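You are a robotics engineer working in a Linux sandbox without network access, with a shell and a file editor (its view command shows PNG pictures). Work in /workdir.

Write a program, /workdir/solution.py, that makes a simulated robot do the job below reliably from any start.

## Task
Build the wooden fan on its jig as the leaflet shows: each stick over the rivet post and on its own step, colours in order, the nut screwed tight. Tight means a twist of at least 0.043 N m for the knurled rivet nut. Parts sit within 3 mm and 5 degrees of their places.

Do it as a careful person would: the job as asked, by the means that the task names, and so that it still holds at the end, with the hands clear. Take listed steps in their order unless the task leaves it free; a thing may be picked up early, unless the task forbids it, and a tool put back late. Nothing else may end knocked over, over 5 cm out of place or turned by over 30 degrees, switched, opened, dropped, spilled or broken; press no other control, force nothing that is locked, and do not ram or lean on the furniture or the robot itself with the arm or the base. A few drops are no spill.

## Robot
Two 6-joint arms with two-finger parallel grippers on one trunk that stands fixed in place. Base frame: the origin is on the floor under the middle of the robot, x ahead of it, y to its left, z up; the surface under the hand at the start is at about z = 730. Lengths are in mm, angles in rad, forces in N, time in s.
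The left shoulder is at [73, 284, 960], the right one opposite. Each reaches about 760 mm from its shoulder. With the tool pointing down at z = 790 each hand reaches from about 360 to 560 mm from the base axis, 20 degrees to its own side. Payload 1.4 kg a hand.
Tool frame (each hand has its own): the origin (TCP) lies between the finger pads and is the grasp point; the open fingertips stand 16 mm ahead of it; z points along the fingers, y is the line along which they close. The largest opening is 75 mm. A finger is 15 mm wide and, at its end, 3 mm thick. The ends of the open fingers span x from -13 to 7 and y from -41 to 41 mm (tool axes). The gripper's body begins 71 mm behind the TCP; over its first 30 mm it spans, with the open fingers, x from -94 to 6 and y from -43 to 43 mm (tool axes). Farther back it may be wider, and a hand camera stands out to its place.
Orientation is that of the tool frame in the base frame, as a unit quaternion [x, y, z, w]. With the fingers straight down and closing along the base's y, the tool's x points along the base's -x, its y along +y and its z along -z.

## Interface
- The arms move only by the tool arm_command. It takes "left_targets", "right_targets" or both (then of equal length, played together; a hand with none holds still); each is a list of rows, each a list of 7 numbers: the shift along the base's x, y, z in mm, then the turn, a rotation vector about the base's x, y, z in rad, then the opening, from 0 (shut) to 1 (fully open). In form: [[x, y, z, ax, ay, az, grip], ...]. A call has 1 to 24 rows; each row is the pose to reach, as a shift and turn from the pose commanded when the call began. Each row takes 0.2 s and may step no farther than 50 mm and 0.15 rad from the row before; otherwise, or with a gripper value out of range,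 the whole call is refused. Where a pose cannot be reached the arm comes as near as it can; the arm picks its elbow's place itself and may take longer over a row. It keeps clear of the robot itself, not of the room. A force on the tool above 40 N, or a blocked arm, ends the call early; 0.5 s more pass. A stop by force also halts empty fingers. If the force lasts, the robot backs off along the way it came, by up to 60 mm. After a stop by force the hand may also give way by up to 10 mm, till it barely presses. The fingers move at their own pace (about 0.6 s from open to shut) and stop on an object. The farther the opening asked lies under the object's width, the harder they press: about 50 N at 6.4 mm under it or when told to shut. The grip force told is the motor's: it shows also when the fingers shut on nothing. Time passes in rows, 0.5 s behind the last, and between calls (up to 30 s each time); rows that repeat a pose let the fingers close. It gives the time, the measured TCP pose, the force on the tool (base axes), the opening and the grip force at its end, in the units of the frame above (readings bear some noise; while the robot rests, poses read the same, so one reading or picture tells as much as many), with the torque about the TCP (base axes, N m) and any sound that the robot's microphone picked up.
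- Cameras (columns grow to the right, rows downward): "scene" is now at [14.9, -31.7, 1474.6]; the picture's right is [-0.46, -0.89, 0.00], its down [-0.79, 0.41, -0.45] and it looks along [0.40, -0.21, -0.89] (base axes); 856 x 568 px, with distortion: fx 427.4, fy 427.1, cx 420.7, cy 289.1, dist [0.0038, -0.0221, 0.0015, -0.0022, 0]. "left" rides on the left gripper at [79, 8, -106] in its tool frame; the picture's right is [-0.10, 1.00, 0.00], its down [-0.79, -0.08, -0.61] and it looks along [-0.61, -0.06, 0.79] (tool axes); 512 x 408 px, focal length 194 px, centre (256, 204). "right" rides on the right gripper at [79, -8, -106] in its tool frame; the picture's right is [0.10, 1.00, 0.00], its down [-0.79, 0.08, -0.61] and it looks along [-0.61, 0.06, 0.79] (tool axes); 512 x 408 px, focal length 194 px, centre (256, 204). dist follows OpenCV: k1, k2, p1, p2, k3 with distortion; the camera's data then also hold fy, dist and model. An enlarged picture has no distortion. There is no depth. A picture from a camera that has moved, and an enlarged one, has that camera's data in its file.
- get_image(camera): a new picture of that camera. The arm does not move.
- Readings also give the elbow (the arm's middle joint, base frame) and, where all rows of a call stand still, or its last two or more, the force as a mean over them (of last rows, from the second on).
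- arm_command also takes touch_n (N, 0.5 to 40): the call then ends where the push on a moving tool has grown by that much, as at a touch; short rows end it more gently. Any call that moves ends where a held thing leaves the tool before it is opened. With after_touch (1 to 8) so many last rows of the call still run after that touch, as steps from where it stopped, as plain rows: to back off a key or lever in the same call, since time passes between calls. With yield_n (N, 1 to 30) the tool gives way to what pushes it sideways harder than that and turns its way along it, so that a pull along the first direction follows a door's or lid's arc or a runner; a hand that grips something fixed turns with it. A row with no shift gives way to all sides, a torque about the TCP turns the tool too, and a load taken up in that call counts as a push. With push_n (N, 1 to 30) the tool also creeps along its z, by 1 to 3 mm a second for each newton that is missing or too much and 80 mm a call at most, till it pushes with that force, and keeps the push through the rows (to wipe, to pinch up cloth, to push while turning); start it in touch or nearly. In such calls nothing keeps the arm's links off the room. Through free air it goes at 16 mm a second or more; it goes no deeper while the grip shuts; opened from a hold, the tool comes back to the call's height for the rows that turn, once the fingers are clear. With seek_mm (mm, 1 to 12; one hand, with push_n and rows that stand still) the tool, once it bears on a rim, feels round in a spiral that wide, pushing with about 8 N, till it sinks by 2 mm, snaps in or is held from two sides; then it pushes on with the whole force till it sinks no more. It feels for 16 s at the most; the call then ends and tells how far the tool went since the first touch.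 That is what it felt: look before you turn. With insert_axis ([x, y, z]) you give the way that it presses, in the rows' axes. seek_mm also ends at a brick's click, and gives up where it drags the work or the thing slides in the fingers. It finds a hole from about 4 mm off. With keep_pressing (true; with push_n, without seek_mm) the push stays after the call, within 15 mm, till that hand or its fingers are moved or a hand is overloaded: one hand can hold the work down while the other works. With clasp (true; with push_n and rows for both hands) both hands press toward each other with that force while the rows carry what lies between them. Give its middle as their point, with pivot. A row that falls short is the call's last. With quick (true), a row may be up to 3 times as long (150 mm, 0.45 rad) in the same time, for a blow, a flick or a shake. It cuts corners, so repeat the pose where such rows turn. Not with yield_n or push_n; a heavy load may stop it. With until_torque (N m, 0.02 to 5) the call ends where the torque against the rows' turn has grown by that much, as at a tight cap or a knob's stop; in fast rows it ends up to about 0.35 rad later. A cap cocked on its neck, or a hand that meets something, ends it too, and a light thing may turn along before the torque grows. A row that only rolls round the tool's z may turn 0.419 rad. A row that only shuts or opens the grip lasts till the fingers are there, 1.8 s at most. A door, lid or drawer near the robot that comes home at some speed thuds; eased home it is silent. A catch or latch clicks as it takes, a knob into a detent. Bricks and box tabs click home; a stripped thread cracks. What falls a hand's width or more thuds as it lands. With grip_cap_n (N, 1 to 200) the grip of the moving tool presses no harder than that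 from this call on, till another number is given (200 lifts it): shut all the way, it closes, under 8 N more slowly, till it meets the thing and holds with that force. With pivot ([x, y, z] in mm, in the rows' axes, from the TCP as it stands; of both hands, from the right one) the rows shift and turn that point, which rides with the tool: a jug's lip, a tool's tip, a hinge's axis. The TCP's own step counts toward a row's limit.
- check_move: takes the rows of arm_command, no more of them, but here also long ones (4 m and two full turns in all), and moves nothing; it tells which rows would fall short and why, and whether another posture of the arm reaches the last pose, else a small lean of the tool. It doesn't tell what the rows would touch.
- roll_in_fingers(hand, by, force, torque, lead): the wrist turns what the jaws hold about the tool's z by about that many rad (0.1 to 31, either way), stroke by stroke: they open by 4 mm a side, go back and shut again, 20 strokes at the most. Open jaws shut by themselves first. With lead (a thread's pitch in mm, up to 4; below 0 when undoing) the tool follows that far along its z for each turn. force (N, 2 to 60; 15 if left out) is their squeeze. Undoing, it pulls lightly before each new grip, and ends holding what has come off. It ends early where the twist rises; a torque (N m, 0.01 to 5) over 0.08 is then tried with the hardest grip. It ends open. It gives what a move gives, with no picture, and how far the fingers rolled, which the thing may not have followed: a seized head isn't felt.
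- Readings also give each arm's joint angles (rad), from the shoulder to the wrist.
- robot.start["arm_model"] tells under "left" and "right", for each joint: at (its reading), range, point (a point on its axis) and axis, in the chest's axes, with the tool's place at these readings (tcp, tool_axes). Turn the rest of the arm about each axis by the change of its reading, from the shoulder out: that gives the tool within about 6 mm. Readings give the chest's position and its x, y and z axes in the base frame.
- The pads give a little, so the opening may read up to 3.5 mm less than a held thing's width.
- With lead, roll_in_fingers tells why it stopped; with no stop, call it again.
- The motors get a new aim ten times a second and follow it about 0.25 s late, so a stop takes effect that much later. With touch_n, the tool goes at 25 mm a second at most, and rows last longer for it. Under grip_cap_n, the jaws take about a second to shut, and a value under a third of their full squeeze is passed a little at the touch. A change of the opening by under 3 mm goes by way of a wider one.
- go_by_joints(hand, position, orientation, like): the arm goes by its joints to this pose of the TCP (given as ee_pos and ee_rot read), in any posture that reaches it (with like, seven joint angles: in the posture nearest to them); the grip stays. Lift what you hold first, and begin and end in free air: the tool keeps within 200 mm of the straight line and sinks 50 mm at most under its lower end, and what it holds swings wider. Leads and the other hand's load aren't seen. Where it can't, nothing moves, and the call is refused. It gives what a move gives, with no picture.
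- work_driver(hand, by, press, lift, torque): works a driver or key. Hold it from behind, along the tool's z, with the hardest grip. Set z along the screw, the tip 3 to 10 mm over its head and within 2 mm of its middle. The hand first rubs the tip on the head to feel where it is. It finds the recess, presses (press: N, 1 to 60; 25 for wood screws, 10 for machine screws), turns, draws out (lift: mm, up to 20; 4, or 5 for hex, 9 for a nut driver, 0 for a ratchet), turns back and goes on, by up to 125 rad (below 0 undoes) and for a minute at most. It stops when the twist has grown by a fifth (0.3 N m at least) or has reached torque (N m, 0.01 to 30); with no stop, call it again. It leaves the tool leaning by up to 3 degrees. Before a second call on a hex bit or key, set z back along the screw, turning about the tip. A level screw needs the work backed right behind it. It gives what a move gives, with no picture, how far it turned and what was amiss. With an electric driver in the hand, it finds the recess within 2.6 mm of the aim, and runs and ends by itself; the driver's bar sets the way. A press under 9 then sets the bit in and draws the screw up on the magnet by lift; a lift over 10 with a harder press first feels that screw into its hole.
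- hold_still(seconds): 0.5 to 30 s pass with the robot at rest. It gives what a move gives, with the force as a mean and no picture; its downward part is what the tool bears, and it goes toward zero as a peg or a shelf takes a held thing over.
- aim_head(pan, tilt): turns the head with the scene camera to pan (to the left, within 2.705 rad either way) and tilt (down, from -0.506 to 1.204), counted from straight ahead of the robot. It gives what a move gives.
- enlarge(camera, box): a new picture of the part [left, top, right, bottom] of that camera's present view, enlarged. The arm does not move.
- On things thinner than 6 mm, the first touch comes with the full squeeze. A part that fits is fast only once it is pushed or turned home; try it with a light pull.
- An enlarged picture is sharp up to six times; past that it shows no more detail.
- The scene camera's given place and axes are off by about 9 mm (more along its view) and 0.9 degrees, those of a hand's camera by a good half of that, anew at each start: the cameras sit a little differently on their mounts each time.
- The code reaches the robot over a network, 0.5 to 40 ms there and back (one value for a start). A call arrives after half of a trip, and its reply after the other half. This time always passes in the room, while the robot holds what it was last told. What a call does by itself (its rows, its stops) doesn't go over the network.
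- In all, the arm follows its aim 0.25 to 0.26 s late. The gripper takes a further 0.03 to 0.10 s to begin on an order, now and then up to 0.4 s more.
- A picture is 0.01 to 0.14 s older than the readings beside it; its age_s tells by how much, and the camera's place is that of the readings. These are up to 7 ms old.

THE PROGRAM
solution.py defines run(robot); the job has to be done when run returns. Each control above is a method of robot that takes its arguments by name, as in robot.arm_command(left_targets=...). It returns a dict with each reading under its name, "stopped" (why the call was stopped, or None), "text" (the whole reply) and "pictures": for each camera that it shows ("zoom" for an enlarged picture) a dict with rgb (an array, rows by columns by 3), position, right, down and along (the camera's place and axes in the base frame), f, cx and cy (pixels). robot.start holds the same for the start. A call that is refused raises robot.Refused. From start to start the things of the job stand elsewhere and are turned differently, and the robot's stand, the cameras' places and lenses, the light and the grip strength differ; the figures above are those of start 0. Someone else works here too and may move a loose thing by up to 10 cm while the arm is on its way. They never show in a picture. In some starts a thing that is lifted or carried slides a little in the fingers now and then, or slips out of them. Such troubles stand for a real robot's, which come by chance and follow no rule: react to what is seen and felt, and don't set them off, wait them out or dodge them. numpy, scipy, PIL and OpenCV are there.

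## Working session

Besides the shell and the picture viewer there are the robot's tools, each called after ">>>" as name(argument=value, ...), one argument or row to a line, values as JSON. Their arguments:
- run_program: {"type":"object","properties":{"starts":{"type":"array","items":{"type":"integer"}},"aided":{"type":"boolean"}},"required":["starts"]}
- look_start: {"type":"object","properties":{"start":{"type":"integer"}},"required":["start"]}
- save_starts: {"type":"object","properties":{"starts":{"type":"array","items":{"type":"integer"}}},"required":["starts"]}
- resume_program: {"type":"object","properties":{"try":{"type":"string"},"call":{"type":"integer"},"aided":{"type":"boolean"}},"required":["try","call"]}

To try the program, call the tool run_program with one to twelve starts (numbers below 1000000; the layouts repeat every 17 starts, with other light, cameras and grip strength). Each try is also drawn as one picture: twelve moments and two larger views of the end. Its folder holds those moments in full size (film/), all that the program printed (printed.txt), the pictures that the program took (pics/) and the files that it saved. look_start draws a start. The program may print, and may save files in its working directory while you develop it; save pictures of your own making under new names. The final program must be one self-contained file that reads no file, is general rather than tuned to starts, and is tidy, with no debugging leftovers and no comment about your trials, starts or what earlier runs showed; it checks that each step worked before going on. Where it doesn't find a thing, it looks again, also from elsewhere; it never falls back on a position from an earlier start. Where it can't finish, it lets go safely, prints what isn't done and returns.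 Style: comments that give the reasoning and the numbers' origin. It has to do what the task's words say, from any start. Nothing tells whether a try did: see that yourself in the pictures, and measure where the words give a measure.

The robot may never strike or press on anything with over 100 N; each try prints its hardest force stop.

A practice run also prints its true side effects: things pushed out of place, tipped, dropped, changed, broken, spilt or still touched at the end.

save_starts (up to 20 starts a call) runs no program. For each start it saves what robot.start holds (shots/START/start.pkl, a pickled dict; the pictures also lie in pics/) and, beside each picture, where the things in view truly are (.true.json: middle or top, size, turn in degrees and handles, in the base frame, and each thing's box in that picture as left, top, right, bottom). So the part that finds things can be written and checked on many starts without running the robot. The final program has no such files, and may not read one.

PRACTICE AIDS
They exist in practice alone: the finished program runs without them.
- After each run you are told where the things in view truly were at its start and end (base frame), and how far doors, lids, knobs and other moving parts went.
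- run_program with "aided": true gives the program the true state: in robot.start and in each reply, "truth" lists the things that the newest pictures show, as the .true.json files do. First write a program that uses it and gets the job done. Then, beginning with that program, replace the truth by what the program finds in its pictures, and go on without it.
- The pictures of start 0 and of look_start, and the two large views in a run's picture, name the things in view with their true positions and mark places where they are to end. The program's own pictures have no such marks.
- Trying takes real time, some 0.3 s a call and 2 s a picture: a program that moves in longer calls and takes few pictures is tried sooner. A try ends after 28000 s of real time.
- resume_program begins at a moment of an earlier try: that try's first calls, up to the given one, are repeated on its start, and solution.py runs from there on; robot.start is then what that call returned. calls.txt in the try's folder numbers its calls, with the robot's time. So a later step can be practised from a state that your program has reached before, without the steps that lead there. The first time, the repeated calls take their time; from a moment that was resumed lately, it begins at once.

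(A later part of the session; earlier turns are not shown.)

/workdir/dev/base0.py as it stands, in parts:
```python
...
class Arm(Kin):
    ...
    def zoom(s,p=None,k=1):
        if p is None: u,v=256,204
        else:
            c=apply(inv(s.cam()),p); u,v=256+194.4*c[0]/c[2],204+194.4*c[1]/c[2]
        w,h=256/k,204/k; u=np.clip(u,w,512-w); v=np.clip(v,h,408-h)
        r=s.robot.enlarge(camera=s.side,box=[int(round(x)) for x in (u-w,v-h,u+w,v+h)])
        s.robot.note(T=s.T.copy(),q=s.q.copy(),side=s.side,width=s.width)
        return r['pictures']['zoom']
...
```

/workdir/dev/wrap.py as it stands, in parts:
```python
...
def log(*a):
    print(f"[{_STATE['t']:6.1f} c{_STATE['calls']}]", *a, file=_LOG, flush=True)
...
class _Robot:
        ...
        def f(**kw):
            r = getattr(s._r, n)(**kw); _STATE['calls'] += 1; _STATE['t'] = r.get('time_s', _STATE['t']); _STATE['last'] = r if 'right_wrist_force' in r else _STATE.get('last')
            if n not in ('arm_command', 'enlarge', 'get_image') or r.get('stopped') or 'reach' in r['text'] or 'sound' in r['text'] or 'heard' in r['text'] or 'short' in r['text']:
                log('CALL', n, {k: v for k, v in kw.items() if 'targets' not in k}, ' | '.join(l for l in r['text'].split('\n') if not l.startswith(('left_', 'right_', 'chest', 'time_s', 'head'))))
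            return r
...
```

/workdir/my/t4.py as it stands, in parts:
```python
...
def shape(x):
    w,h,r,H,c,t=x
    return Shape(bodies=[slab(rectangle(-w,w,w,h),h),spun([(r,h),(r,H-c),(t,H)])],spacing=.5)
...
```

```bash
cd /workdir; cat src/70_job.py; cat dev/wrap.py; cat dev/build.sh dev/lg.sh dev/ed.py dev/v.py
```

```text
# ------------------------------------------------------------------------------------------
# The job, in the leaflet's order.
# ------------------------------------------------------------------------------------------

HALF_FAN = ["guard", "red", "orange", "yellow", "green", "blue"]
# Where a hand goes to look round: its x, how far inward of its shoulder, its z, its yaw inward and
# its pitch (degrees). It goes outward only as far as the room is known to be free.
LOOKOUTS = [(330, 0, 975, 0, 12), (310, 170, 975, 20, 12), (270, 20, 960, 0, -15),
            (250, 240, 940, 0, -15), (270, -200, 960, -35, 0), (400, 90, 930, 0, 14),
            (380, 280, 920, 0, 14), (380, -150, 930, -30, 12), (300, 90, 900, -25, 0), (300, 200, 900, 45, 0)]
SETBACKS = 8  # for one part, before giving up


def leaflet():
    """The name of each part in turn, with the poses on the jig that all count as its place."""
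    top = STEP_HEIGHTS[-1] - GUARD_KIND.bottom
    steps = [("post", -SOCKET_DEPTH, 0), ("washer", WASHER_HEIGHT, 0)]
    steps += [(name, height - KINDS[name].bottom, angle)
              for name, height, angle in zip(HALF_FAN + HALF_FAN[::-1], STEP_HEIGHTS, STEP_ANGLES)]
    steps += [("washer", top + WASHER_HEIGHT, 0), ("nut", POST_TOP + NUT_HEIGHT - 1.5, 0)]
    return [(name, np.array([level(z * Z, yaw + more) for more in
                             np.linspace(0, 2 * np.pi, KINDS[name].folds, endpoint=False)]))
            for name, z, yaw in steps]


class Job(Hands):
    def __init__(self, robot):
        super().__init__(robot)
        self.steps, self.tight = leaflet(), False
        self.working, self.table = self.arms[0], None
        self.unchecked = None  # the arm that has just fitted a part, and its pose over the jig

    @property
    def to_do(self):
        return self.steps[len(self.fitted()):]

    def lacking(self, name):
        held = sum(bool(arm.held) and arm.held.name == name for arm in self.arms)
        return sum(other == name for other, _ in self.to_do) - held - len(self.loose(name))

    def missing(self):
        return {name for name in KINDS if self.lacking(name) > 0} | ({"jig"} - {
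            thing.name for thing in self.world.things})

    def needed(self):
        return {"jig", *(name for name, _ in self.to_do[:1])}

    def use(self, arm):
        if self.working is not arm:
            self.working.travel(self.working.rest, 900)
        self.working = arm

    def look_round(self, setbacks):
        """Looks from place to place till each arm knows its errors and nothing is missing."""
        lookouts = [(arm, *lookout) for pair in range(0, len(LOOKOUTS), 2) for arm in self.arms[::-1]
                    for lookout in LOOKOUTS[pair:pair + 2]]
        first, last = self.table is None, self.working
        if not first:  # what has gone missing is most likely near where the hand was at work
            lookouts.sort(key=lambda lookout: length((self.lookout(*lookout) - last.place)[:2, 3])
                          + 200 * (lookout[0] is not last))
        for count, (arm, *lookout) in enumerate(lookouts, 1):
            self.use(arm)
            arm.opening = 0 if arm.calibrated else OPENING
            # Each new round looks a little differently.
            arm.travel(self.lookout(arm, *lookout) @ level(yaw=0.25 * np.sin(setbacks)), 900)
            if not arm.calibrated:
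                self.calibrate(arm)
            if arm.calibrated:
                self.search(arm, self.missing())
            for name in COLOURS:
                if self.lacking(name) < 0:  # the one known nearest to the newest has been moved there
                    *older, newest = self.loose(name)
                    self.world.forget(min(older or [newest], key=lambda old: length((old.pose - newest.pose)[:3, 3])))
            if first and self.world.things:
                self.mark_out()
            if not self.missing() and all(arm.calibrated for arm in self.arms) and (count >= 4 or not first):
                break
        if self.missing() & self.needed() or first and self.missing():
            raise Trouble("not found: " + ", ".join(sorted(self.missing())))
        if first:
            self.table = self.mark_out()

    def lookout(self, arm, x, inward, z, yaw, pitch):
        inward = max(inward, min(130 - arm.room, 0))
        return hand([x, arm.base[1] - arm.sign * inward, z], -arm.sign * yaw * DEGREE, pitch * DEGREE)

    def mark_out(self):
        """The table reaches at least as far as the things on it, and so does the free room.

        Each arm is to rest folded up high, and turned as far outward as that room allows.
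        """
        corners = np.vstack([apply(*obstacle) for obstacle in self.obstacles()])[:, :2]
        for arm in self.arms:
            arm.room = np.max(arm.sign * (corners[:, 1] - arm.base[1]))
            # The folded hand stands 300 mm out from the swing axis.
            swing = arm.sign * np.arcsin(np.clip(arm.room / 300, 0, 0.85))
            arm.rest = hand(arm.base + turn(swing * Z) @ [200, 0, 30], swing)
        return corners.min(axis=0) - 15, corners.max(axis=0)

    def obstacles(self, but=None):
        return ([(thing.place, thing.kind.corners) for thing in self.world.things if thing is not but]
                + [(place, RACK) for place in self.racks])

    def plan_for(self, thing, goals):
        return plan(self.arms, thing, goals, self.jig.pose, self.obstacles(thing), self.table)

    def choose(self):
        """Of two like parts, takes the one that leaves the easier work for both."""
        name, goals = self.to_do[0]
        later = [goals for other, goals in self.to_do[1:] if other == name]
        choices = []
        for thing in self.loose(name):
            cost, *way = self.plan_for(thing, goals)
            cost += sum(min(self.plan_for(other, then)[0], 100) for then in later
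                        for other in self.loose(name) if other is not thing)
            choices.append((cost, thing, *way))
        return min(choices, key=lambda choice: choice[0])

    def fetch(self):
        cost, part, arm, grip, goal, direct = self.choose()
        if cost == np.inf:
            raise Trouble(f"neither arm can bring the {part.name} to its place")
        self.use(arm)
        self.pick(arm, part, grip)
        if direct:
            self.deliver(arm, goal)
        else:
            self.lay_down(arm, goal)

    def deliver(self, arm, goal):
        {POST_KIND: self.seat_post, NUT_KIND: self.start_nut}.get(arm.held.kind, self.thread)(arm, goal)
        self.unchecked = arm, inverse(self.jig.pose) @ raised(arm.place, CLEAR)
        self.let_go(arm, goal, self.jig)

    def put_aside(self, arm):
        """Lays the held part where it is easiest to take up again, else where it came from."""
        part = arm.held
        spots = free_spots(part.kind, self.obstacles(part), self.table)
        costs = (strain(arm, spots @ inverse(part.pose))
                 + np.min([taking(each, part.kind, spots).min(axis=-1) for each in self.arms], axis=0))
        self.lay_down(arm, spots[np.argmin(costs)] if np.isfinite(costs).any() else part.came_from)

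    def check(self, arm, above):
        """The last part must lie within the task's 3 mm and 5 degrees, with a margin."""
        self.use(arm)
        if length(step_between(self.jig.pose @ above, arm.place)[:3]) > 20:
            arm.travel(self.jig.pose @ above, CRUISE)
        part = self.fitted()[-1]
        step, self.unchecked = self.offset(arm, part), None
        if step is None or length(step[:2]) > 2.5 or abs(step[2]) > 3 or abs(step[5]) > 4 * DEGREE:
            self.lose(part)

    def advance(self, setbacks):
        """Does the next thing, whatever state the last one has left."""
        holding = next((arm for arm in self.arms if arm.held), None)
        if self.table is None or self.missing() & self.needed():
            self.look_round(setbacks)
        elif holding:
            self.use(holding)
            goals = self.to_do[0][1]
            costs = strain(holding, self.aim(holding, goals))
            if setbacks % 3 and costs.min() < 2 * HANDOVER:
                self.deliver(holding, goals[np.argmin(costs)])
            else:
                self.put_aside(holding)
        elif self.unchecked:
            self.check(*self.unchecked)
        elif self.to_do:
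            self.fetch()
        else:
            nut = self.fitted()[-1]
            arm, *stroke = best_stroke(self.arms, self.jig.pose @ level(nut.pose[2, 3] * Z))
            self.use(arm)
            self.tighten(arm, nut, *stroke)
            self.tight = True

    def withdraw(self):
        """After a setback: finds out whether the part is still held, and lifts the hand clear."""
        arm = self.working
        if arm.held:
            arm.set_fingers(0)
            if not self.holds(arm, arm.held.kind):
                self.world.forget(arm.held)
                arm.held = None
        if not arm.held:
            arm.set_fingers(min(arm.width + 8, OPENING))
        arm.move(raised(arm.place, max(CRUISE + 25 - arm.place[2, 3], 1)), 8)

    def work(self):
        setbacks, went_well = [0] * (len(self.steps) + 1), True
        while not self.tight and max(setbacks) <= SETBACKS:
            went_well = (went_well or self.attempt(self.withdraw)) and self.attempt(
                self.advance, setbacks[len(self.fitted())])
            setbacks[len(self.fitted())] += not went_well

    def attempt(self, action, *arguments):
        try:
            action(*arguments)
        except (Trouble, self.working.robot.Refused) as trouble:
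            print(f"Setback: {trouble}.")
            return False
        return True

    def leave(self, arm):
        """Sets down whatever the hand still holds, and takes it clear."""
        self.use(arm)
        self.withdraw()
        if arm.held:
            self.attempt(self.put_aside, arm)
        arm.travel(arm.rest, 900)


def run(robot):
    job = Job(robot)
    for arm in job.arms:
        job.attempt(arm.travel, arm.rest, 940)
    job.work()
    for arm in job.arms:
        if arm is job.working or arm.held:
            job.attempt(job.leave, arm)
    if not job.tight:
        print("Not done: " + ", ".join([f"fit the {name}" for name, _ in job.to_do] + ["tighten the nut."]))


# ================= development wrapper (not part of the final program) =================
import zlib, pickle, time, os, json, traceback
np.set_printoptions(precision=2, suppress=True, linewidth=200)
_LOG = open('log.txt', 'w'); _FITS = []; _PECKS = []; _STATE = dict(t=0.0, calls=0, pic=0)
def log(*a):
    print(f"[{_STATE['t']:6.1f} c{_STATE['calls']}]", *a, file=_LOG, flush=True)
def dg(s): return np.r_[s[:3], s[3:] / DEGREE]
class _Robot:
    def __init__(s, r): s._r = r; s.start = r.start; s.Refused = r.Refused
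    def __getattr__(s, n):
        if n.startswith('__'): raise AttributeError(n)
        def f(**kw):
            r = getattr(s._r, n)(**kw); _STATE['calls'] += 1; _STATE['t'] = r.get('time_s', _STATE['t']); _STATE['last'] = r if 'right_wrist_force' in r else _STATE.get('last')
            if n not in ('arm_command', 'enlarge', 'get_image') or r.get('stopped') or 'reach' in r['text'] or 'sound' in r['text'] or 'heard' in r['text'] or 'short' in r['text']:
                log('CALL', n, {k: v for k, v in kw.items() if 'targets' not in k}, ' | '.join(l for l in r['text'].split('\n') if not l.startswith(('left_', 'right_', 'chest', 'time_s', 'head'))))
            return r
        return f
def overlay(view, shape, place, label=''):
    im = (np.clip((view.picture.rgb[:, :, ::-1] / 255) ** .75 * 1.1, 0, 1) * 255).astype(np.uint8).copy()
    px = view.draw(shape, place)[1]; ok = view.free[view.cell(px)] > 0
    for u in px[ok]: cv2.circle(im, (int(round(u[0])), int(round(u[1]))), 0 if view.picture.focal < 300 else 1, (255, 0, 255), -1)
    cv2.putText(im, label, (4, 400), 0, .5, (0, 0, 255), 1, cv2.LINE_AA); return im
_best_fit = best_fit
def best_fit(views, shape, place, prior, radius, yaws=(0.0,), *a, **kw):
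    t = time.process_time(); fit = _best_fit(views, shape, place, prior, radius, yaws, *a, **kw); n = len(_FITS)
    name = {id(k.shape): s for s, k in globals().items() if isinstance(k, Kind)}.get(id(shape), 'other').replace('_KIND', '')
    log(f'  fit{n} {name} q={fit.quality:.2f} n={fit.count} r={radius:.0f}', dg(fit.step), f'{time.process_time() - t:.2f}s')
    _FITS.append(dict(name=name, shape=None if name != 'other' else shape.lines, place=place, prior=prior, radius=radius, yaws=yaws, step=fit.step, q=fit.quality,
                      views=[(v.picture.number, v.camera, zlib.compress(np.packbits(v.free).tobytes())) for v in views]))
    return fit
_pic_init = Picture.__init__
def _pi(s, data):
    _pic_init(s, data); s.number = _STATE['calls']
Picture.__init__ = _pi
def _traced(cls, name, after=None):
    f = getattr(cls, name)
    def g(s, *a, **kw):
        if not after: log(name, *[getattr(x, 'name', getattr(x, 'side', '')) for x in a])
        r = f(s, *a, **kw)
        if after: after(s, a, r)
        return r
    setattr(cls, name, g)
_traced(Arm, 'settle', lambda s, a, r: log('  settle miss(read)', dg(step_between(a[0], s.place)), 'dq', (s.joints - s.joints_for(a[0])) * 1e3, s.ways) or _PECKS.append((s.side, s.joints, s.solve(s.sent), s.joints_for(a[0]), s.ways, s.joints_for(raised(a[0], 20)))))
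_traced(Arm, 'sink', lambda s, a, r: log('  sink miss(read)', dg(step_between(a[0], s.place)), 'F', _STATE['last'][s.side + '_wrist_force']))
_traced(Arm, 'set_fingers', lambda s, a, r: log('  fingers', a[0], '->', s.width, _STATE['last'][s.side + '_gripper_force']))
_traced(World, 'learn', lambda s, a, r: log('    learn', a[1].name, a[1].pose[:3, 3], round(yaw_of(a[1].pose) / DEGREE, 1), 'off', a[0].offsets / DEGREE, 'left', dg(a[0].leftover)))
_trouble = Trouble.__init__
def _tr(s, *a):
    log('TROUBLE', *a); _STATE['lost'] = _STATE.get('lost', 0) + ('not found' in a[0]); _trouble(s, *a)
Trouble.__init__ = _tr
for _n in ('pick', 'let_go', 'arrive', 'engage', 'lay_down', 'start_nut', 'tighten'): _traced(Hands, _n)
for _n in ('look_round', 'withdraw', 'put_aside', 'leave'): _traced(Job, _n)
_traced(Hands, 'miss', lambda s, a, r: log('  MISS', dg(r)))
_traced(Hands, 'see_held', lambda s, a, r: log('  in hand', dg(step_between(DOWN, a[0].held.pose)), a[0].width))
_traced(Hands, 'see_post', lambda s, a, r: log('  post', r))
_traced(Hands, 'offset', lambda s, a, r: log('OFFSET', a[1].name, None if r is None else dg(r), a[1].pose[2, 3]))
_traced(Eyes, 'calibrate', lambda s, a, r: log('CAL', a[0].side, a[0].calibrated, a[0].mount[:3, 3]))
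_traced(Eyes, 'search', lambda s, a, r: log('SEARCHED', a[0].side, a[0].place[:3, 3], 'missing', sorted(s.missing()), [(t.name, t.pose[:3, 3].round().tolist()) for t in s.world.things if t.kind.folds > 1 and not t.carrier]))
_traced(Arm, 'swing', lambda s, a, r: log('  swing', round(a[2] / DEGREE), round(a[3] / DEGREE), 'twist', s.twist, 'w', s.width, 'F', _STATE['last'][s.side + '_wrist_force'], 'miss', dg(step_between(a[0] @ level(yaw=a[3]) @ a[1], s.place))))
_traced(Job, 'choose', lambda s, a, r: log('PLAN', len(s.to_do), f'{r[0]:.1f}', r[1].name, r[1].pose[:3, 3], r[2].side, dg(step_between(DOWN, r[3]))[3:], r[4][:3, 3], round(yaw_of(r[4]) / DEGREE), r[5]))
_advance = Job.advance
def _adv(s, n):
    if _STATE.get('lost', 0) >= 2: raise KeyboardInterrupt
    checkpoint(s, f'fitted {len(s.fitted())} setbacks {n}'); _advance(s, n)
Job.advance = _adv
_panorama = Arm.panorama
def _pano(s):
    p = _panorama(s); cv2.imwrite(f'pano{p.number}.jpg', np.clip(p.rgb[:, :, ::-1], 0, 255).astype(np.uint8), [cv2.IMWRITE_JPEG_QUALITY, 96])
    json.dump(dict(f=float(p.focal), cx=float(p.centre[0] + .5), cy=float(p.centre[1] + .5)), open(f'pano{p.number}.json', 'w')); return p
Arm.panorama = _pano
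class _Pickler(pickle.Pickler):
    def persistent_id(s, o):
        if isinstance(o, _Robot): return 'robot'
        if isinstance(o, Picture): return 'lens'
        if isinstance(o, (Kind, Shape)):
            for n, k in globals().items():
                if n.endswith('_KIND') and (k is o or k.shape is o): return n + ('' if k is o else '.shape')
        if isinstance(o, type) and o.__name__ in ('Job', 'Arm', 'World', 'Thing'): return o.__name__
def checkpoint(job, tag=''):
    _Pickler(open(f"ck_{_STATE['calls']}.pkl", 'wb')).dump(job); log('CHECKPOINT', tag)
def restore(robot, path):
    class U(pickle.Unpickler):
        def persistent_load(s, n):
            if n == 'lens': return Picture(pickle.load(open('/workdir/shots/0/start.pkl', 'rb'))['pictures']['right'])
            return robot if n == 'robot' else eval(n)
    _STATE['calls'] = int(path.split('_')[-1][:-4]); return U(open(path, 'rb')).load()
_run = globals().get('run')
def run(robot):
    try: (globals().get('main') or _run)(_Robot(robot))
    except KeyboardInterrupt: print('dev stop')
    except Exception: log(traceback.format_exc()); print(traceback.format_exc()[-150:])
    finally: pickle.dump(_FITS, open('fits.pkl', 'wb')); pickle.dump(_PECKS, open('pecks.pkl', 'wb'))
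#!/bin/bash
# build.sh [dev files...]: no args = clean build
cd /workdir; cat src/*.py > solution.py; for f in "$@"; do cat dev/$f.py >> solution.py; done; python3 -m py_compile solution.py
#!/bin/bash
# lg.sh RUN from_call to_call [extra grep -v pattern]
awk -v a=$2 -v b=$3 '{ if (match($0,/ c[0-9]+\]/)) { c=substr($0,RSTART+2,RLENGTH-3)+0 } if (c>=a && c<=b) print }' /workdir/runs/$1/log.txt | grep -v -e learn -e CHECKPOINT -e "${4:-zzzz}" | sed -e 's/ dq \[.*//' -e 's/ [0-9.]*s$//' -e 's/  */ /g' -e 's/^\[ *[0-9.]* /[/' | cut -c1-170
def sub(path, a, b, n=1):
    path='/workdir/'+path; s=open(path).read(); assert a in s, (path,a); open(path,'w').write(s.replace(a,b,n))
def between(path, a, b, new):
    path='/workdir/'+path; s=open(path).read(); i=s.index(a); j=s.index(b,i) if b else len(s); open(path,'w').write(s[:i]+new+s[j:])
"""viewer: v.py RUN cols scale items...   items: c43 (picture of call 43), c40-50, f12 (fit overlay), f12-15"""
import zlib, sys, glob, json, pickle, re, os
sys.path.insert(0, '/workdir/dev')
from mont import mont
exec(''.join(open(f).read() for f in sorted(glob.glob('/workdir/src/*.py'))))
np.set_printoptions(precision=2, suppress=True, linewidth=200)
src = open('/workdir/dev/wrap.py').read(); exec(src[src.index('def overlay'):src.index('_best_fit =')]); exec(src[src.index('def dg'):src.index('class _Robot')])
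class Run:
    def __init__(s, name):
        s.dir = glob.glob(f'/workdir/runs/{name}')[0]
        s.fits = pickle.load(open(s.dir + '/fits.pkl', 'rb')) if os.path.exists(s.dir + '/fits.pkl') else []
        fs = sorted(glob.glob(s.dir + '/pics/*zoom.png'), key=lambda f: int(f.split('/')[-1].split('_')[0]))
        calls = [int(l.split()[0].rstrip(':.')) for l in open(s.dir + '/calls.txt') if 'enlarge' in l]
        s.files = dict(zip(calls[::-1], fs[::-1]))
        s.files.update({int(f.split('pano')[-1][:-4]): f for f in glob.glob(s.dir + '/pano*.jpg')})
    def picture(s, call):
        f = s.files[call]; d = json.load(open(f[:-4] + '.json')); d['rgb'] = cv2.imread(f)[:, :, ::-1].copy(); return Picture(d)
    def fit(s, n):
        d = s.fits[n]; vs = []
        for num, cam, free in d['views']:
            v = View(s.picture(num), cam); v.free = np.unpackbits(np.frombuffer(zlib.decompress(free), np.uint8) if isinstance(free, bytes) else free).reshape(v.free.shape); vs.append(v)
        return vs, (Shape(d['shape']) if d['name'] == 'other' else globals()[d['name'] + '_KIND'].shape), d
if __name__ == '__main__':
    ims, lab = [], []; r = Run(sys.argv[1])
    for a in sys.argv[4:]:
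        if a[0] not in 'cf': r = Run(a); continue
        lo, hi = int(a[1:].split('-')[0]), int(a[1:].split('-')[-1])
        for n in range(lo, hi + 1):
            if a[0] == 'c':
                if n in r.files: ims.append((np.clip((cv2.imread(r.files[n]) / 255) ** .75 * 1.1, 0, 1) * 255).astype(np.uint8)); lab.append(f'c{n}')
            elif n < len(r.fits):
                vs, sh, d = r.fit(n); ims.append(overlay(vs[0], sh, stepped(d['place'], d['step']), f"{d['name']} q={d['q']:.2f}")); lab.append(f"f{n} c{d['views'][0][0]}")
    mont(ims, '/workdir/my/m.png', int(sys.argv[2]), float(sys.argv[3]), lab)
```

```bash
cd /workdir
grep -n -e start_nut -e tighten -e TROUBLE runs/027_start126/log.txt | head -20; dev/lg.sh 027_start126 496 530 | grep -v '  fit' | head -50
```

```text
918:[ 709.1 c506] start_nut right 
944:[ 727.5 c521] TROUBLE the nut is not where it was
1002:[ 762.2 c575] start_nut right 
1033:[ 787.9 c593] tighten right nut   
1224:[1168.4 c761] TROUBLE the right arm fell short: stopped in row 19 (right hand): the held thing left the tool; the commanded pose is now the measured one
1228:[1171.7 c763] tighten right nut   
1239:[1186.2 c771] TROUBLE the right arm fell short: stopped in row 14 (right hand): the held thing left the tool; the commanded pose is now the measured one
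1243:[1189.5 c773] tighten right nut   
1254:[1206.4 c781] TROUBLE the right arm fell short: stopped in row 24 (right hand): the held thing left the tool; the commanded pose is now the measured one
1258:[1209.9 c783] tighten right nut   
1269:[1225.6 c791] TROUBLE the right arm fell short: stopped in row 15 (right hand): the held thing left the tool; the commanded pose is now the measured one
1273:[1228.9 c793] tighten right nut   
1302:[1278.8 c817] TROUBLE the right arm fell short: stopped in row 15 (right hand): the held thing left the tool; the commanded pose is now the measured one
1306:[1282.1 c819] tighten right nut   
[c497] fit328 JIG q=0.98 n=160 r=7 [ 0.71 -1.03 1.31 -0.07 -0.08 -0.15]
[c498] fit329 WASHER q=0.93 n=123 r=4 [ 0.22 -0.15 0.02 -0.03 -0.02 0.1 ]
[c498] OFFSET washer [ 0.22 -0.15 0.02 -0.03 -0.02 0.1 ] 36.9
[c498] PLAN 1 1.1 nut [ 358.14 -270.94 759.45] right [0. 0. 0.] [ 0. 0. 56.9] -30 True
[c498] pick right nut 
[c500] fit330 NUT q=0.88 n=182 r=19 [-0.71 -2.04 -5.58 -0.27 0.04 -3.32]
[c501] settle miss(read) [ 0.2 0.42 0.28 -0.3 -0.12 0. ]
[c502] fit331 NUT q=0.87 n=182 r=7 [-0.89 2.85 -1.05 -0.09 0.25 1.85]
[c503] settle miss(read) [-0.51 -0.34 -0.31 0.23 -0.02 -0.02]
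[c504] fit332 NUT q=0.86 n=182 r=5 [ 0.08 0.01 -0.22 -0.1 0.03 0.36]
[c505] fingers 0 -> 17.3 49.8
[c506] start_nut right 
[c506] arrive right 
[c508] fit333 JIG q=0.99 n=153 r=17 [-0.76 0.68 0.39 0.18 0.28 -0.12]
[c509] fit334 NUT q=0.83 n=161 r=3 [-0.3 -0.02 0.25 -0.2 0.98 0.24]
[c509] in hand [-0.1 -0.16 5.65 0.98 0.8 -0.62] 17.3
[c510] fit335 other q=0.97 n=37 r=2 [ 0.39 -0.27 0.01 0. 0. 0. ]
[c510] post [ 0.39 -0.27 -0. ]
[c511] settle miss(read) [ 0.01 0.5 0.12 0.04 -0.14 0.15]
[c512] fit336 JIG q=0.98 n=151 r=7 [-0.44 1.37 0.08 0.26 -0.05 0.23]
[c512] MISS [ 0.4 -0.5 0.05 -0.2 -0.05 -0.09]
[c513] fit337 NUT q=0.89 n=160 r=3 [ 0.23 0.05 -0.17 0.12 -0.35 0.31]
[c513] in hand [-0.27 -0.01 5.82 0.7 0.56 -0.93] 17.3
[c514] settle miss(read) [ 0.1 -0.44 0.21 -0.22 -0. 0.1 ]
[c515] fit338 JIG q=0.99 n=149 r=5 [-0.25 0.32 -0.02 0.03 0.02 0.04]
[c515] MISS [ 0.32 -0.73 0.24 -0.25 -0.02 0.06]
[c516] sink miss(read) [0.61 0.59 4.52 0.11 0. 0.05] F [1.3, -1.4, 3.3]
[c517] let_go right jig
[c518] fingers 26.0 -> 26.5 0.1
[c520] fit339 JIG q=1.00 n=162 r=8 [ 0.66 -1.06 1.17 -0.02 -0. -0.22]
[c521] fit340 NUT q=0.46 n=364 r=4 [-0.73 0.04 -7.24 0.06 0. 0.18]
[c521] OFFSET nut None 56.9
[c521] TROUBLE the nut is not where it was
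[c521] withdraw
[c522] fingers 34.5 -> 34.3 0.0
[c523] look_round 
```

```bash
cd /workdir; sed -n 496,530p runs/027_start126/calls.txt | cut -c1-150; cat my/ck.py
```

```text
496 696.5 s arm_command
497 696.5 s enlarge
498 696.6 s enlarge
499 700.0 s arm_command
500 700.0 s enlarge
501 703.4 s arm_command
502 703.4 s enlarge
503 707.0 s arm_command
504 707.0 s enlarge
505 708.2 s arm_command
506 709.1 s arm_command
507 712.5 s arm_command
508 712.5 s enlarge
509 712.6 s enlarge
510 712.7 s enlarge
511 716.2 s arm_command
512 716.2 s enlarge
513 716.3 s enlarge
514 720.1 s arm_command
515 720.1 s enlarge
516 722.7 s arm_command
517 723.8 s arm_command
518 725.6 s arm_command
519 727.5 s arm_command
520 727.6 s enlarge
521 727.6 s enlarge
522 728.8 s arm_command
523 729.6 s arm_command
524 732.3 s arm_command
525 732.3 s get_image
526 732.4 s enlarge
527 732.4 s enlarge
528 732.4 s enlarge
529 732.5 s enlarge
530 732.5 s enlarge
import sys; _a=sys.argv; sys.argv=['x']; exec(open('/workdir/dev/v.py').read().split("if __name__")[0]); sys.argv=_a
def load(path):
    class U(pickle.Unpickler):
        def persistent_load(s, n):
            if n == 'lens': return Picture(pickle.load(open('/workdir/shots/0/start.pkl', 'rb'))['pictures']['right'])
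            return None if n == 'robot' else eval(n)
    return U(open(path,'rb')).load()
def cks(run): return sorted(glob.glob(f'/workdir/runs/{run}/ck_*.pkl'),key=lambda f:int(f.split('_')[-1][:-4]))
```

```bash
cd /workdir; cat > dev/n1.py <<'E'
def tr(robot, tag):
    r = robot.get_image(camera='right')
    robot.enlarge(camera='right', box=[216, 150, 344, 252])
    log(tag, [(t.get('name'), t.get('middle')) for t in r.get('truth', []) if 'nut' in str(t.get('name')) or 'post' in str(t.get('name'))])
def main(robot):
    tr(robot, 'before')
    log(robot.start['text'])
    r = robot.arm_command(right_targets=[[0, 0, 0, 0, 0, 0, 0]] * 3, push_n=5, seek_mm=3)
    log(r['text'])
    tr(robot, 'after')
    r = robot.arm_command(right_targets=[[0, 0, 0, 0, 0, -0.12, 0], [0, 0, 0, 0, 0, -0.24, 0], [0, 0, 0, 0, 0, -0.24, 0]])
    log(r['text'])
    tr(robot, 'turned')
    r = robot.arm_command(right_targets=[[0, 0, 0, 0, 0, 0, 0.4]] * 3)
    tr(robot, 'open')
E
cat src/00_head.py src/10_shapes.py > /dev/null; dev/build.sh wrap n1 && echo ok
```

```text
ok
```

>>> resume_program(
  try="027_start126",
  call=516,
  aided=true,
)

```text
start 126: the program ran to its end; ended at 743 s after 11 calls; force stops 0; side effects: none; picture: runs/028_start126/film.png
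truly, at the start (base frame, mm): fan jig middle [495.0, -25.0, 755.0], turned -90.0 degrees; rivet post middle [307.0, 129.0, 756.0], turned 171.0 degrees; pearl washer middle [359.0, 338.0, 750.0], turned -92.0 degrees; pearl washer middle [343.0, -406.0, 750.0], turned -95.0 degrees; fan guard stick middle [523.0, -368.0, 750.0], turned -95.0 degrees; red fan stick middle [448.0, 280.0, 749.0], turned -92.0 degrees; orange fan stick middle [397.0, -356.0, 749.0], turned -95.0 degrees; yellow fan stick middle [574.0, 275.0, 749.0], turned -92.0 degrees; green fan stick middle [607.0, -375.0, 749.0], turned -95.0 degrees; blue fan stick middle [490.0, 278.0, 749.0], turned -92.0 degrees; blue fan stick middle [439.0, -360.0, 749.0], turned -95.0 degrees; green fan stick middle [616.0, 273.0, 749.0], turned -92.0 degrees; yellow fan stick middle [565.0, -371.0, 749.0], turned -95.0 degrees; orange fan stick middle [407.0, 281.0, 749.0], turned -92.0 degrees; red fan stick middle [481.0, -364.0, 749.0], turned -95.0 degrees; fan guard stick middle [532.0, 276.0, 750.0], turned -92.0 degrees
truly, at the end (base frame, mm): fan jig middle [495.0, -25.0, 755.0], turned -90.0 degrees; rivet post middle [417.0, -25.0, 760.0], turned -90.0 degrees; pearl washer middle [417.0, -25.0, 744.0], turned -42.0 degrees; pearl washer middle [417.0, -26.0, 776.0], turned -125.0 degrees; fan guard stick middle [446.0, -100.0, 773.0], turned -69.0 degrees; red fan stick middle [461.0, 42.0, 750.0], turned 56.0 degrees; orange fan stick middle [475.0, -80.0, 768.0], turned -44.0 degrees; yellow fan stick middle [486.0, 17.0, 755.0], turned 31.0 degrees; green fan stick middle [493.0, -51.0, 764.0], turned -19.0 degrees; blue fan stick middle [497.0, -17.0, 759.0], turned 6.0 degrees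; blue fan stick middle [497.0, -34.0, 761.0], turned -7.0 degrees; green fan stick middle [493.0, 1.0, 757.0], turned 18.0 degrees; yellow fan stick middle [485.0, -67.0, 766.0], turned -32.0 degrees; orange fan stick middle [475.0, 31.0, 753.0], turned 43.0 degrees; red fan stick middle [461.0, -92.0, 770.0], turned -56.0 degrees; fan guard stick middle [446.0, 50.0, 748.0], turned 69.0 degrees
```

```bash
cd /workdir; cat runs/028_start126/log.txt | grep -v -e left_ -e chest -e head -e elbow | cut -c1-400; ls runs/028_start126/pics | tail -12
```

```text
[   0.0 c2] before [('rivet post', None)]
[   0.0 c2] time_s: 722.7
right_ee_pos: [414.7, -18.3, 808.0]
right_ee_rot: [0.265, 0.964, 0.02, 0.006]
right_wrist_force: [-0.2, 0.0, 4.6]
right_torque: [-0.09, 0.01, -0.07]
right_grip_width: 17.3
right_gripper_force: 49.4
right_joint angles: [0.578, 0.874, 0.0, 1.265, 0.965, 1.555, 1.117]
right joints allow a turn about the tool's z of: [0.873, -3.316]
[ 739.5 c3] time_s: 739.5
right_ee_pos: [415.2, -18.5, 807.6]
right_ee_rot: [0.261, 0.965, 0.029, -0.006]
right_wrist_force: [-3.3, -3.0, 3.4]
right_mean force: [-0.24, -0.7, 6.07]
right_torque: [0.04, 0.01, -0.02]
right_grip_width: 17.3
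right_gripper_force: 50.2
right_joint angles: [0.567, 0.881, 0.0, 1.258, 0.965, 1.524, 1.096]
right joints allow a turn about the tool's z of: [0.873, -3.316]
the right tool went since the first touch: [0.2, 0.3, -0.1]
[ 739.5 c5] after [('rivet post', None)]
[ 740.9 c6] time_s: 740.9
right_ee_pos: [415.6, -15.8, 807.8]
right_ee_rot: [0.365, 0.931, 0.027, -0.008]
right_wrist_force: [1.9, 0.3, 8.2]
right_torque: [-0.05, 0.03, 0.04]
right_grip_width: 17.3
right_gripper_force: 50.1
right_joint angles: [0.564, 0.855, 0.0, 1.307, 0.946, 1.525, 1.311]
right joints allow a turn about the tool's z of: [0.698, -3.491]
[ 740.9 c8] turned [('rivet post', None)]
[ 743.2 c11] open [('rivet post', None)]
568_right.json
568_right.png
569_zoom.json
569_zoom.png
571_right.json
571_right.png
572_zoom.json
572_zoom.png
574_right.json
574_right.png
575_zoom.json
575_zoom.png
```

```bash
cd /workdir; ls runs/028_start126/pics | tail -22 | grep png; python3 - <<'E'
import cv2,glob,numpy as np
fs=sorted(glob.glob('/workdir/runs/028_start126/pics/*zoom.png'),key=lambda f:int(f.split('/')[-1].split('_')[0]))[-4:]
ims=[cv2.imread(f) for f in fs]
cv2.imwrite('/workdir/my/m.png',np.vstack([np.hstack(ims[:2]),np.hstack(ims[2:])]))
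E
```

```text
565_right.png
566_zoom.png
568_right.png
569_zoom.png
571_right.png
572_zoom.png
574_right.png
575_zoom.png
```

View /workdir/my/m.png

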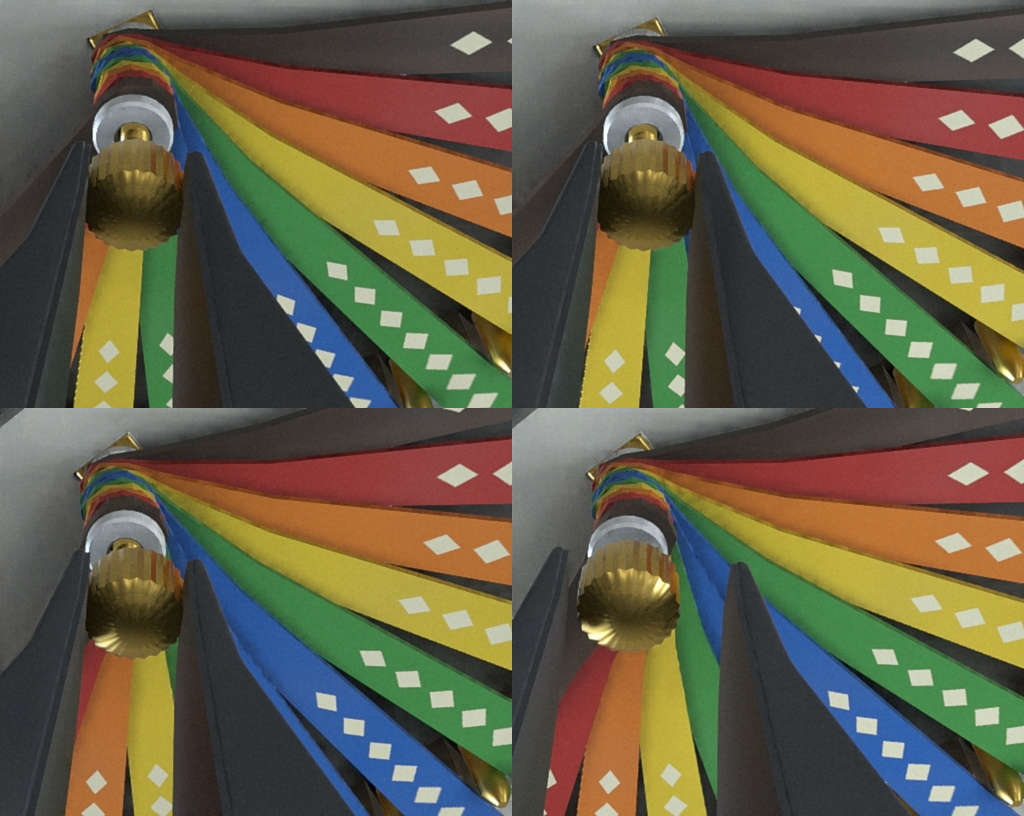

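View /workdir/runs/028_start126/film.png

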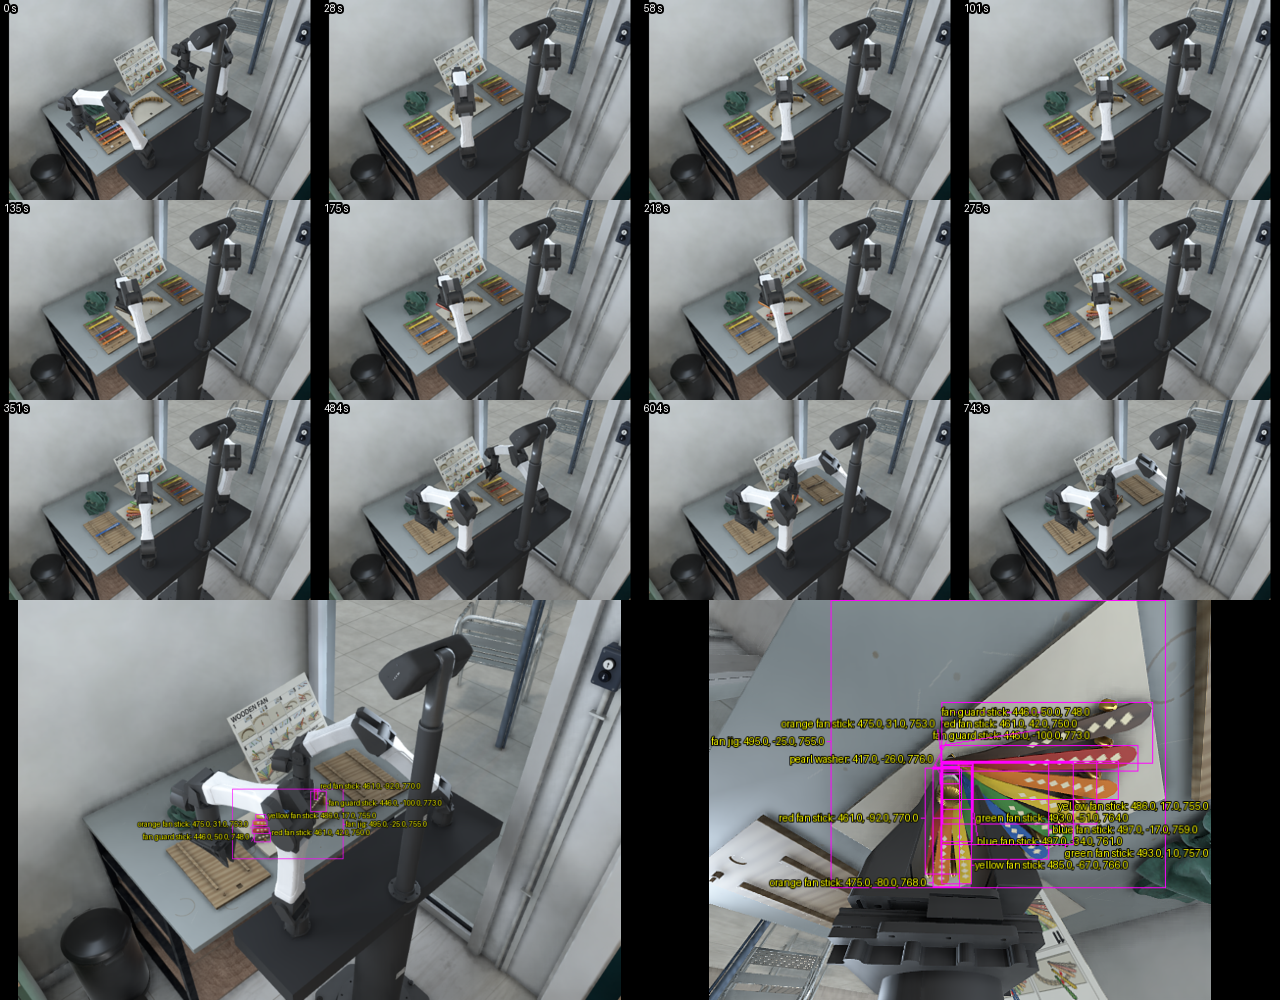

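```bash
cd /workdir; ls runs/028_start126/ runs/028_start126/film; cat runs/028_start126/pics/574_right.json | head -40; ls runs/028_start126/pics | grep true | tail -3
```

```text
runs/028_start126/:
calls.txt
film
film.png
fits.pkl
log.txt
pecks.pkl
pics
printed.txt
solution.py

runs/028_start126/film:
00_0s.png
01_28s.png
02_58s.png
03_101s.png
04_135s.png
05_175s.png
06_218s.png
07_275s.png
08_351s.png
09_484s.png
10_604s.png
11_743s.png
{"position": [352.1, 25.4, 918.5], "right": [0.6091, 0.7918, 0.0464], "down": [0.6267, -0.5164, 0.5836], "along": [0.486, -0.3264, -0.8107], "f": 194.4, "cx": 256.0, "cy": 204.0, "age_s": 0.027}
```

```bash
cd /workdir; cat > dev/n1.py <<'E'
def tr(robot, tag):
    r = robot.enlarge(camera='right', box=[216, 150, 312, 226])
    log(tag, [t for t in r.get('truth', []) if 'nut' in str(t.get('name')) or 'post' in str(t.get('name'))])
def main(robot):
    tr(robot, 'before')
    log([t['name'] for t in robot.start.get('truth', [])])
    def go(rows, tag, **kw):
        r = robot.arm_command(right_targets=rows, **kw)
        log(tag, r['right_ee_pos'], r['right_wrist_force'], r['right_torque'], r['stopped'], [l for l in r['text'].split('\n') if 'went' in l or 'sound' in l or 'heard' in l])
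        tr(robot, tag)
    go([[0, 0, 0, 0, 0, 0, 0]] * 3, 'seek', push_n=5, seek_mm=7)
    go([[0, 0, 0, 0, 0, 0, 0]] * 3, 'still')
    go([[0, 0, 0, 0, 0, 0, 0.4]] * 3, 'open')
    go([[0, 0, 10, 0, 0, 0, 0.4], [0, 0, 20, 0, 0, 0, 0.4]], 'up')
    robot.hold_still(seconds=2)
    tr(robot, 'end')
    r = robot.get_image(camera='scene'); log([t for t in r.get('truth', []) if 'nut' in str(t.get('name'))])
E
dev/build.sh wrap n1 && echo ok
cat > my/z.py <<'E'
import cv2,glob,numpy as np,sys
run,n,cols,sc=sys.argv[1],int(sys.argv[2]),int(sys.argv[3]),float(sys.argv[4])
fs=sorted(glob.glob(f'/workdir/runs/{run}/pics/*zoom.png'),key=lambda f:int(f.split('/')[-1].split('_')[0]))[-n:]
ims=[cv2.resize(cv2.imread(f),None,None,sc,sc,cv2.INTER_AREA) for f in fs]
ims=[cv2.resize(i,ims[0].shape[1::-1]) for i in ims]
while len(ims)%cols: ims.append(ims[0]*0)
cv2.imwrite('/workdir/my/m.png',np.vstack([np.hstack(ims[i:i+cols]) for i in range(0,len(ims),cols)]))
E
```

```text
ok
```

>>> resume_program(
  try="027_start126",
  call=516,
  aided=true,
)

```text
start 126: the program ran to its end; ended at 746 s after 12 calls; force stops 0; side effects: fn post is still touched; picture: runs/029_start126/film.png
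truly, at the start (base frame, mm): fan jig middle [495.0, -25.0, 755.0], turned -90.0 degrees; rivet post middle [307.0, 129.0, 756.0], turned 171.0 degrees; pearl washer middle [359.0, 338.0, 750.0], turned -92.0 degrees; pearl washer middle [343.0, -406.0, 750.0], turned -95.0 degrees; fan guard stick middle [523.0, -368.0, 750.0], turned -95.0 degrees; red fan stick middle [448.0, 280.0, 749.0], turned -92.0 degrees; orange fan stick middle [397.0, -356.0, 749.0], turned -95.0 degrees; yellow fan stick middle [574.0, 275.0, 749.0], turned -92.0 degrees; green fan stick middle [607.0, -375.0, 749.0], turned -95.0 degrees; blue fan stick middle [490.0, 278.0, 749.0], turned -92.0 degrees; blue fan stick middle [439.0, -360.0, 749.0], turned -95.0 degrees; green fan stick middle [616.0, 273.0, 749.0], turned -92.0 degrees; yellow fan stick middle [565.0, -371.0, 749.0], turned -95.0 degrees; orange fan stick middle [407.0, 281.0, 749.0], turned -92.0 degrees; red fan stick middle [481.0, -364.0, 749.0], turned -95.0 degrees; fan guard stick middle [532.0, 276.0, 750.0], turned -92.0 degrees
truly, at the end (base frame, mm): fan jig middle [495.0, -25.0, 755.0], turned -90.0 degrees; rivet post middle [417.0, -28.0, 761.0], turned -90.0 degrees; pearl washer middle [417.0, -26.0, 745.0], turned -43.0 degrees; pearl washer middle [416.0, -30.0, 778.0], turned -118.0 degrees; fan guard stick middle [446.0, -104.0, 774.0], turned -68.0 degrees; red fan stick middle [461.0, 40.0, 751.0], turned 56.0 degrees; orange fan stick middle [476.0, -83.0, 769.0], turned -43.0 degrees; yellow fan stick middle [485.0, 15.0, 756.0], turned 32.0 degrees; green fan stick middle [493.0, -53.0, 764.0], turned -18.0 degrees; blue fan stick middle [497.0, -18.0, 760.0], turned 7.0 degrees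; blue fan stick middle [497.0, -35.0, 762.0], turned -5.0 degrees; green fan stick middle [492.0, -1.0, 758.0], turned 19.0 degrees; yellow fan stick middle [486.0, -69.0, 767.0], turned -30.0 degrees; orange fan stick middle [474.0, 29.0, 754.0], turned 44.0 degrees; red fan stick middle [462.0, -95.0, 771.0], turned -56.0 degrees; fan guard stick middle [445.0, 49.0, 749.0], turned 69.0 degrees
```

```bash
cd /workdir; cat runs/029_start126/log.txt | cut -c1-420; python3 my/z.py 029_start126 6 3 0.8
```

```text
[   0.0 c1] before [{'name': 'rivet post', 'centre': [417.0, -25.0, 760.0], 'size': [16.0, 16.0, 52.0], 'yaw': -90.0, 'tilt': 1, 'foot_top_z': [734.0, 787.0]}]
[   0.0 c1] ['fan jig', 'rivet post', 'pearl washer', 'fan guard stick', 'red fan stick', 'orange fan stick', 'yellow fan stick', 'green fan stick', 'blue fan stick', 'blue fan stick', 'green fan stick', 'yellow fan stick', 'orange fan stick', 'red fan stick', 'fan guard stick', 'knurled rivet nut']
[ 739.5 c2] seek [417.2, -25.0, 807.6] [1.9, 2.6, 7.0] [0.0, 0.02, -0.01] None ['the right tool went since the first touch: [0.4, -3.1, -0.1]']
[ 739.5 c3] seek [{'name': 'rivet post', 'centre': [417.0, -26.0, 760.0], 'size': [16.0, 16.0, 52.0], 'yaw': -90.0, 'tilt': 2, 'foot_top_z': [734.0, 787.0]}]
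[ 740.6 c4] still [417.0, -25.2, 807.6] [1.9, 2.9, 6.9] [0.0, 0.02, 0.0] None []
[ 740.6 c5] still [{'name': 'rivet post', 'centre': [417.0, -26.0, 760.0], 'size': [16.0, 16.0, 52.0], 'yaw': -90.0, 'tilt': 2, 'foot_top_z': [734.0, 787.0]}]
[ 741.8 c6] open [413.4, -36.5, 799.6] [0.5, 1.0, 0.9] [0.05, 0.04, -0.02] None []
[ 741.8 c7] open [{'name': 'rivet post', 'centre': [417.0, -26.0, 760.0], 'size': [16.0, 16.0, 52.0], 'yaw': -90.0, 'tilt': 2, 'foot_top_z': [734.0, 787.0]}]
[ 742.9 c8] up [410.0, -39.7, 803.1] [-2.1, -0.3, -0.4] [0.01, 0.01, -0.02] None []
[ 742.9 c9] up [{'name': 'rivet post', 'centre': [417.0, -28.0, 761.0], 'size': [16.0, 16.0, 52.0], 'yaw': -90.0, 'tilt': 8, 'foot_top_z': [734.0, 788.0]}]
[ 745.4 c10] CALL hold_still {'seconds': 2} 
[ 745.4 c11] end [{'name': 'rivet post', 'centre': [417.0, -28.0, 761.0], 'size': [16.0, 16.0, 52.0], 'yaw': -90.0, 'tilt': 7, 'foot_top_z': [734.0, 788.0]}]
[ 745.4 c12] []
```

View /workdir/my/m.png

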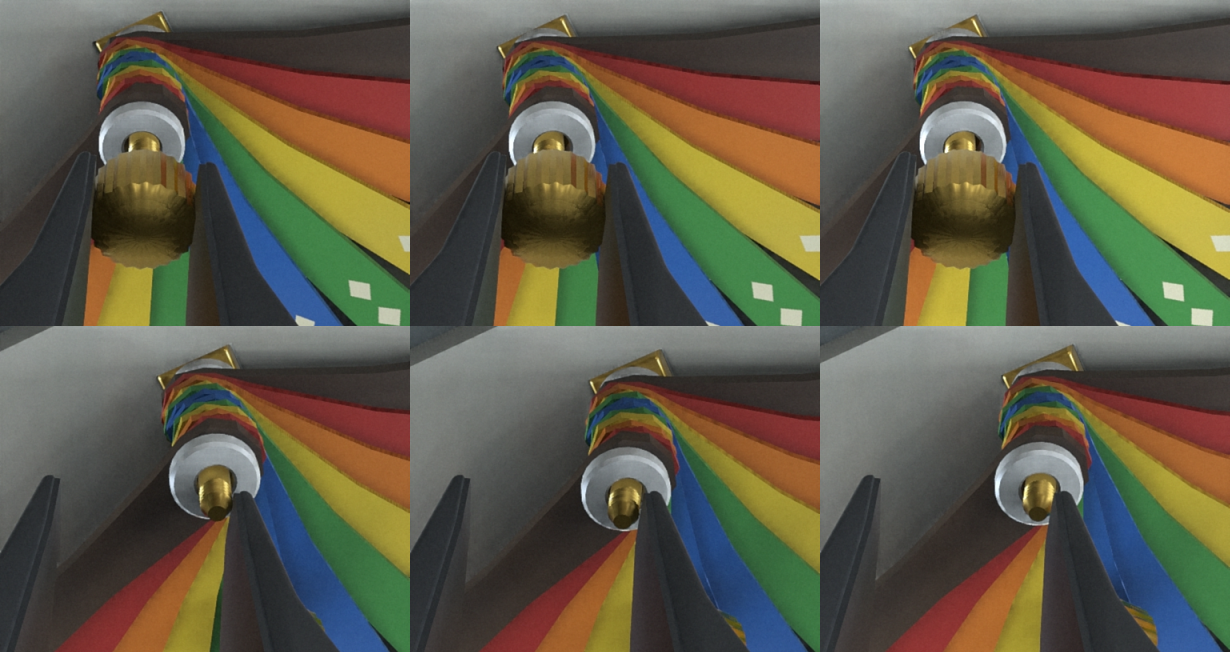

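```bash
cd /workdir; cat > dev/n1.py <<'E'
def tr(robot, tag, r):
    log('   ', [(t['name'][-4:], t['centre'], t['yaw'], t.get('tilt'), t.get('foot_top_z')) for t in r.get('truth', []) if 'nut' in str(t.get('name')) or 'post' in str(t.get('name'))])
def main(robot):
    tr(robot, 'before', robot.start); log([t for t in robot.start['truth'] if 'nut' in t['name']], list(robot.start['pictures']))
    def go(rows, tag, **kw):
        r = robot.arm_command(right_targets=rows, **kw)
        log(tag, r['right_ee_pos'], r['right_wrist_force'], r['right_torque'], r['stopped'], [l for l in r['text'].split('\n') if 'went' in l or 'sound' in l or 'heard' in l])
        tr(robot, tag, r)
        robot.enlarge(camera='right', box=[216, 150, 312, 226])
    go([[0, 0, -3, 0, 0, 0, 0]] * 2, 'press 3')
    go([[0, 0, -3, 0, 0, 0, 0]] * 2, 'press 6')
    go([[0, 0, -4, 0, 0, 0, 0]] * 2, 'press 10')
    go([[0, 0, 5, 0, 0, 0, 0]] * 2, 'press 5')
    go([[0, 0, 5, 0, 0, 0, 0]] * 2, 'press 0')
    for k in range(6):
        go([[0, 0, 3, 0, 0, 0, 0]] * 2, 'up')
E
dev/build.sh wrap n1 && echo ok
```

```text
ok
```

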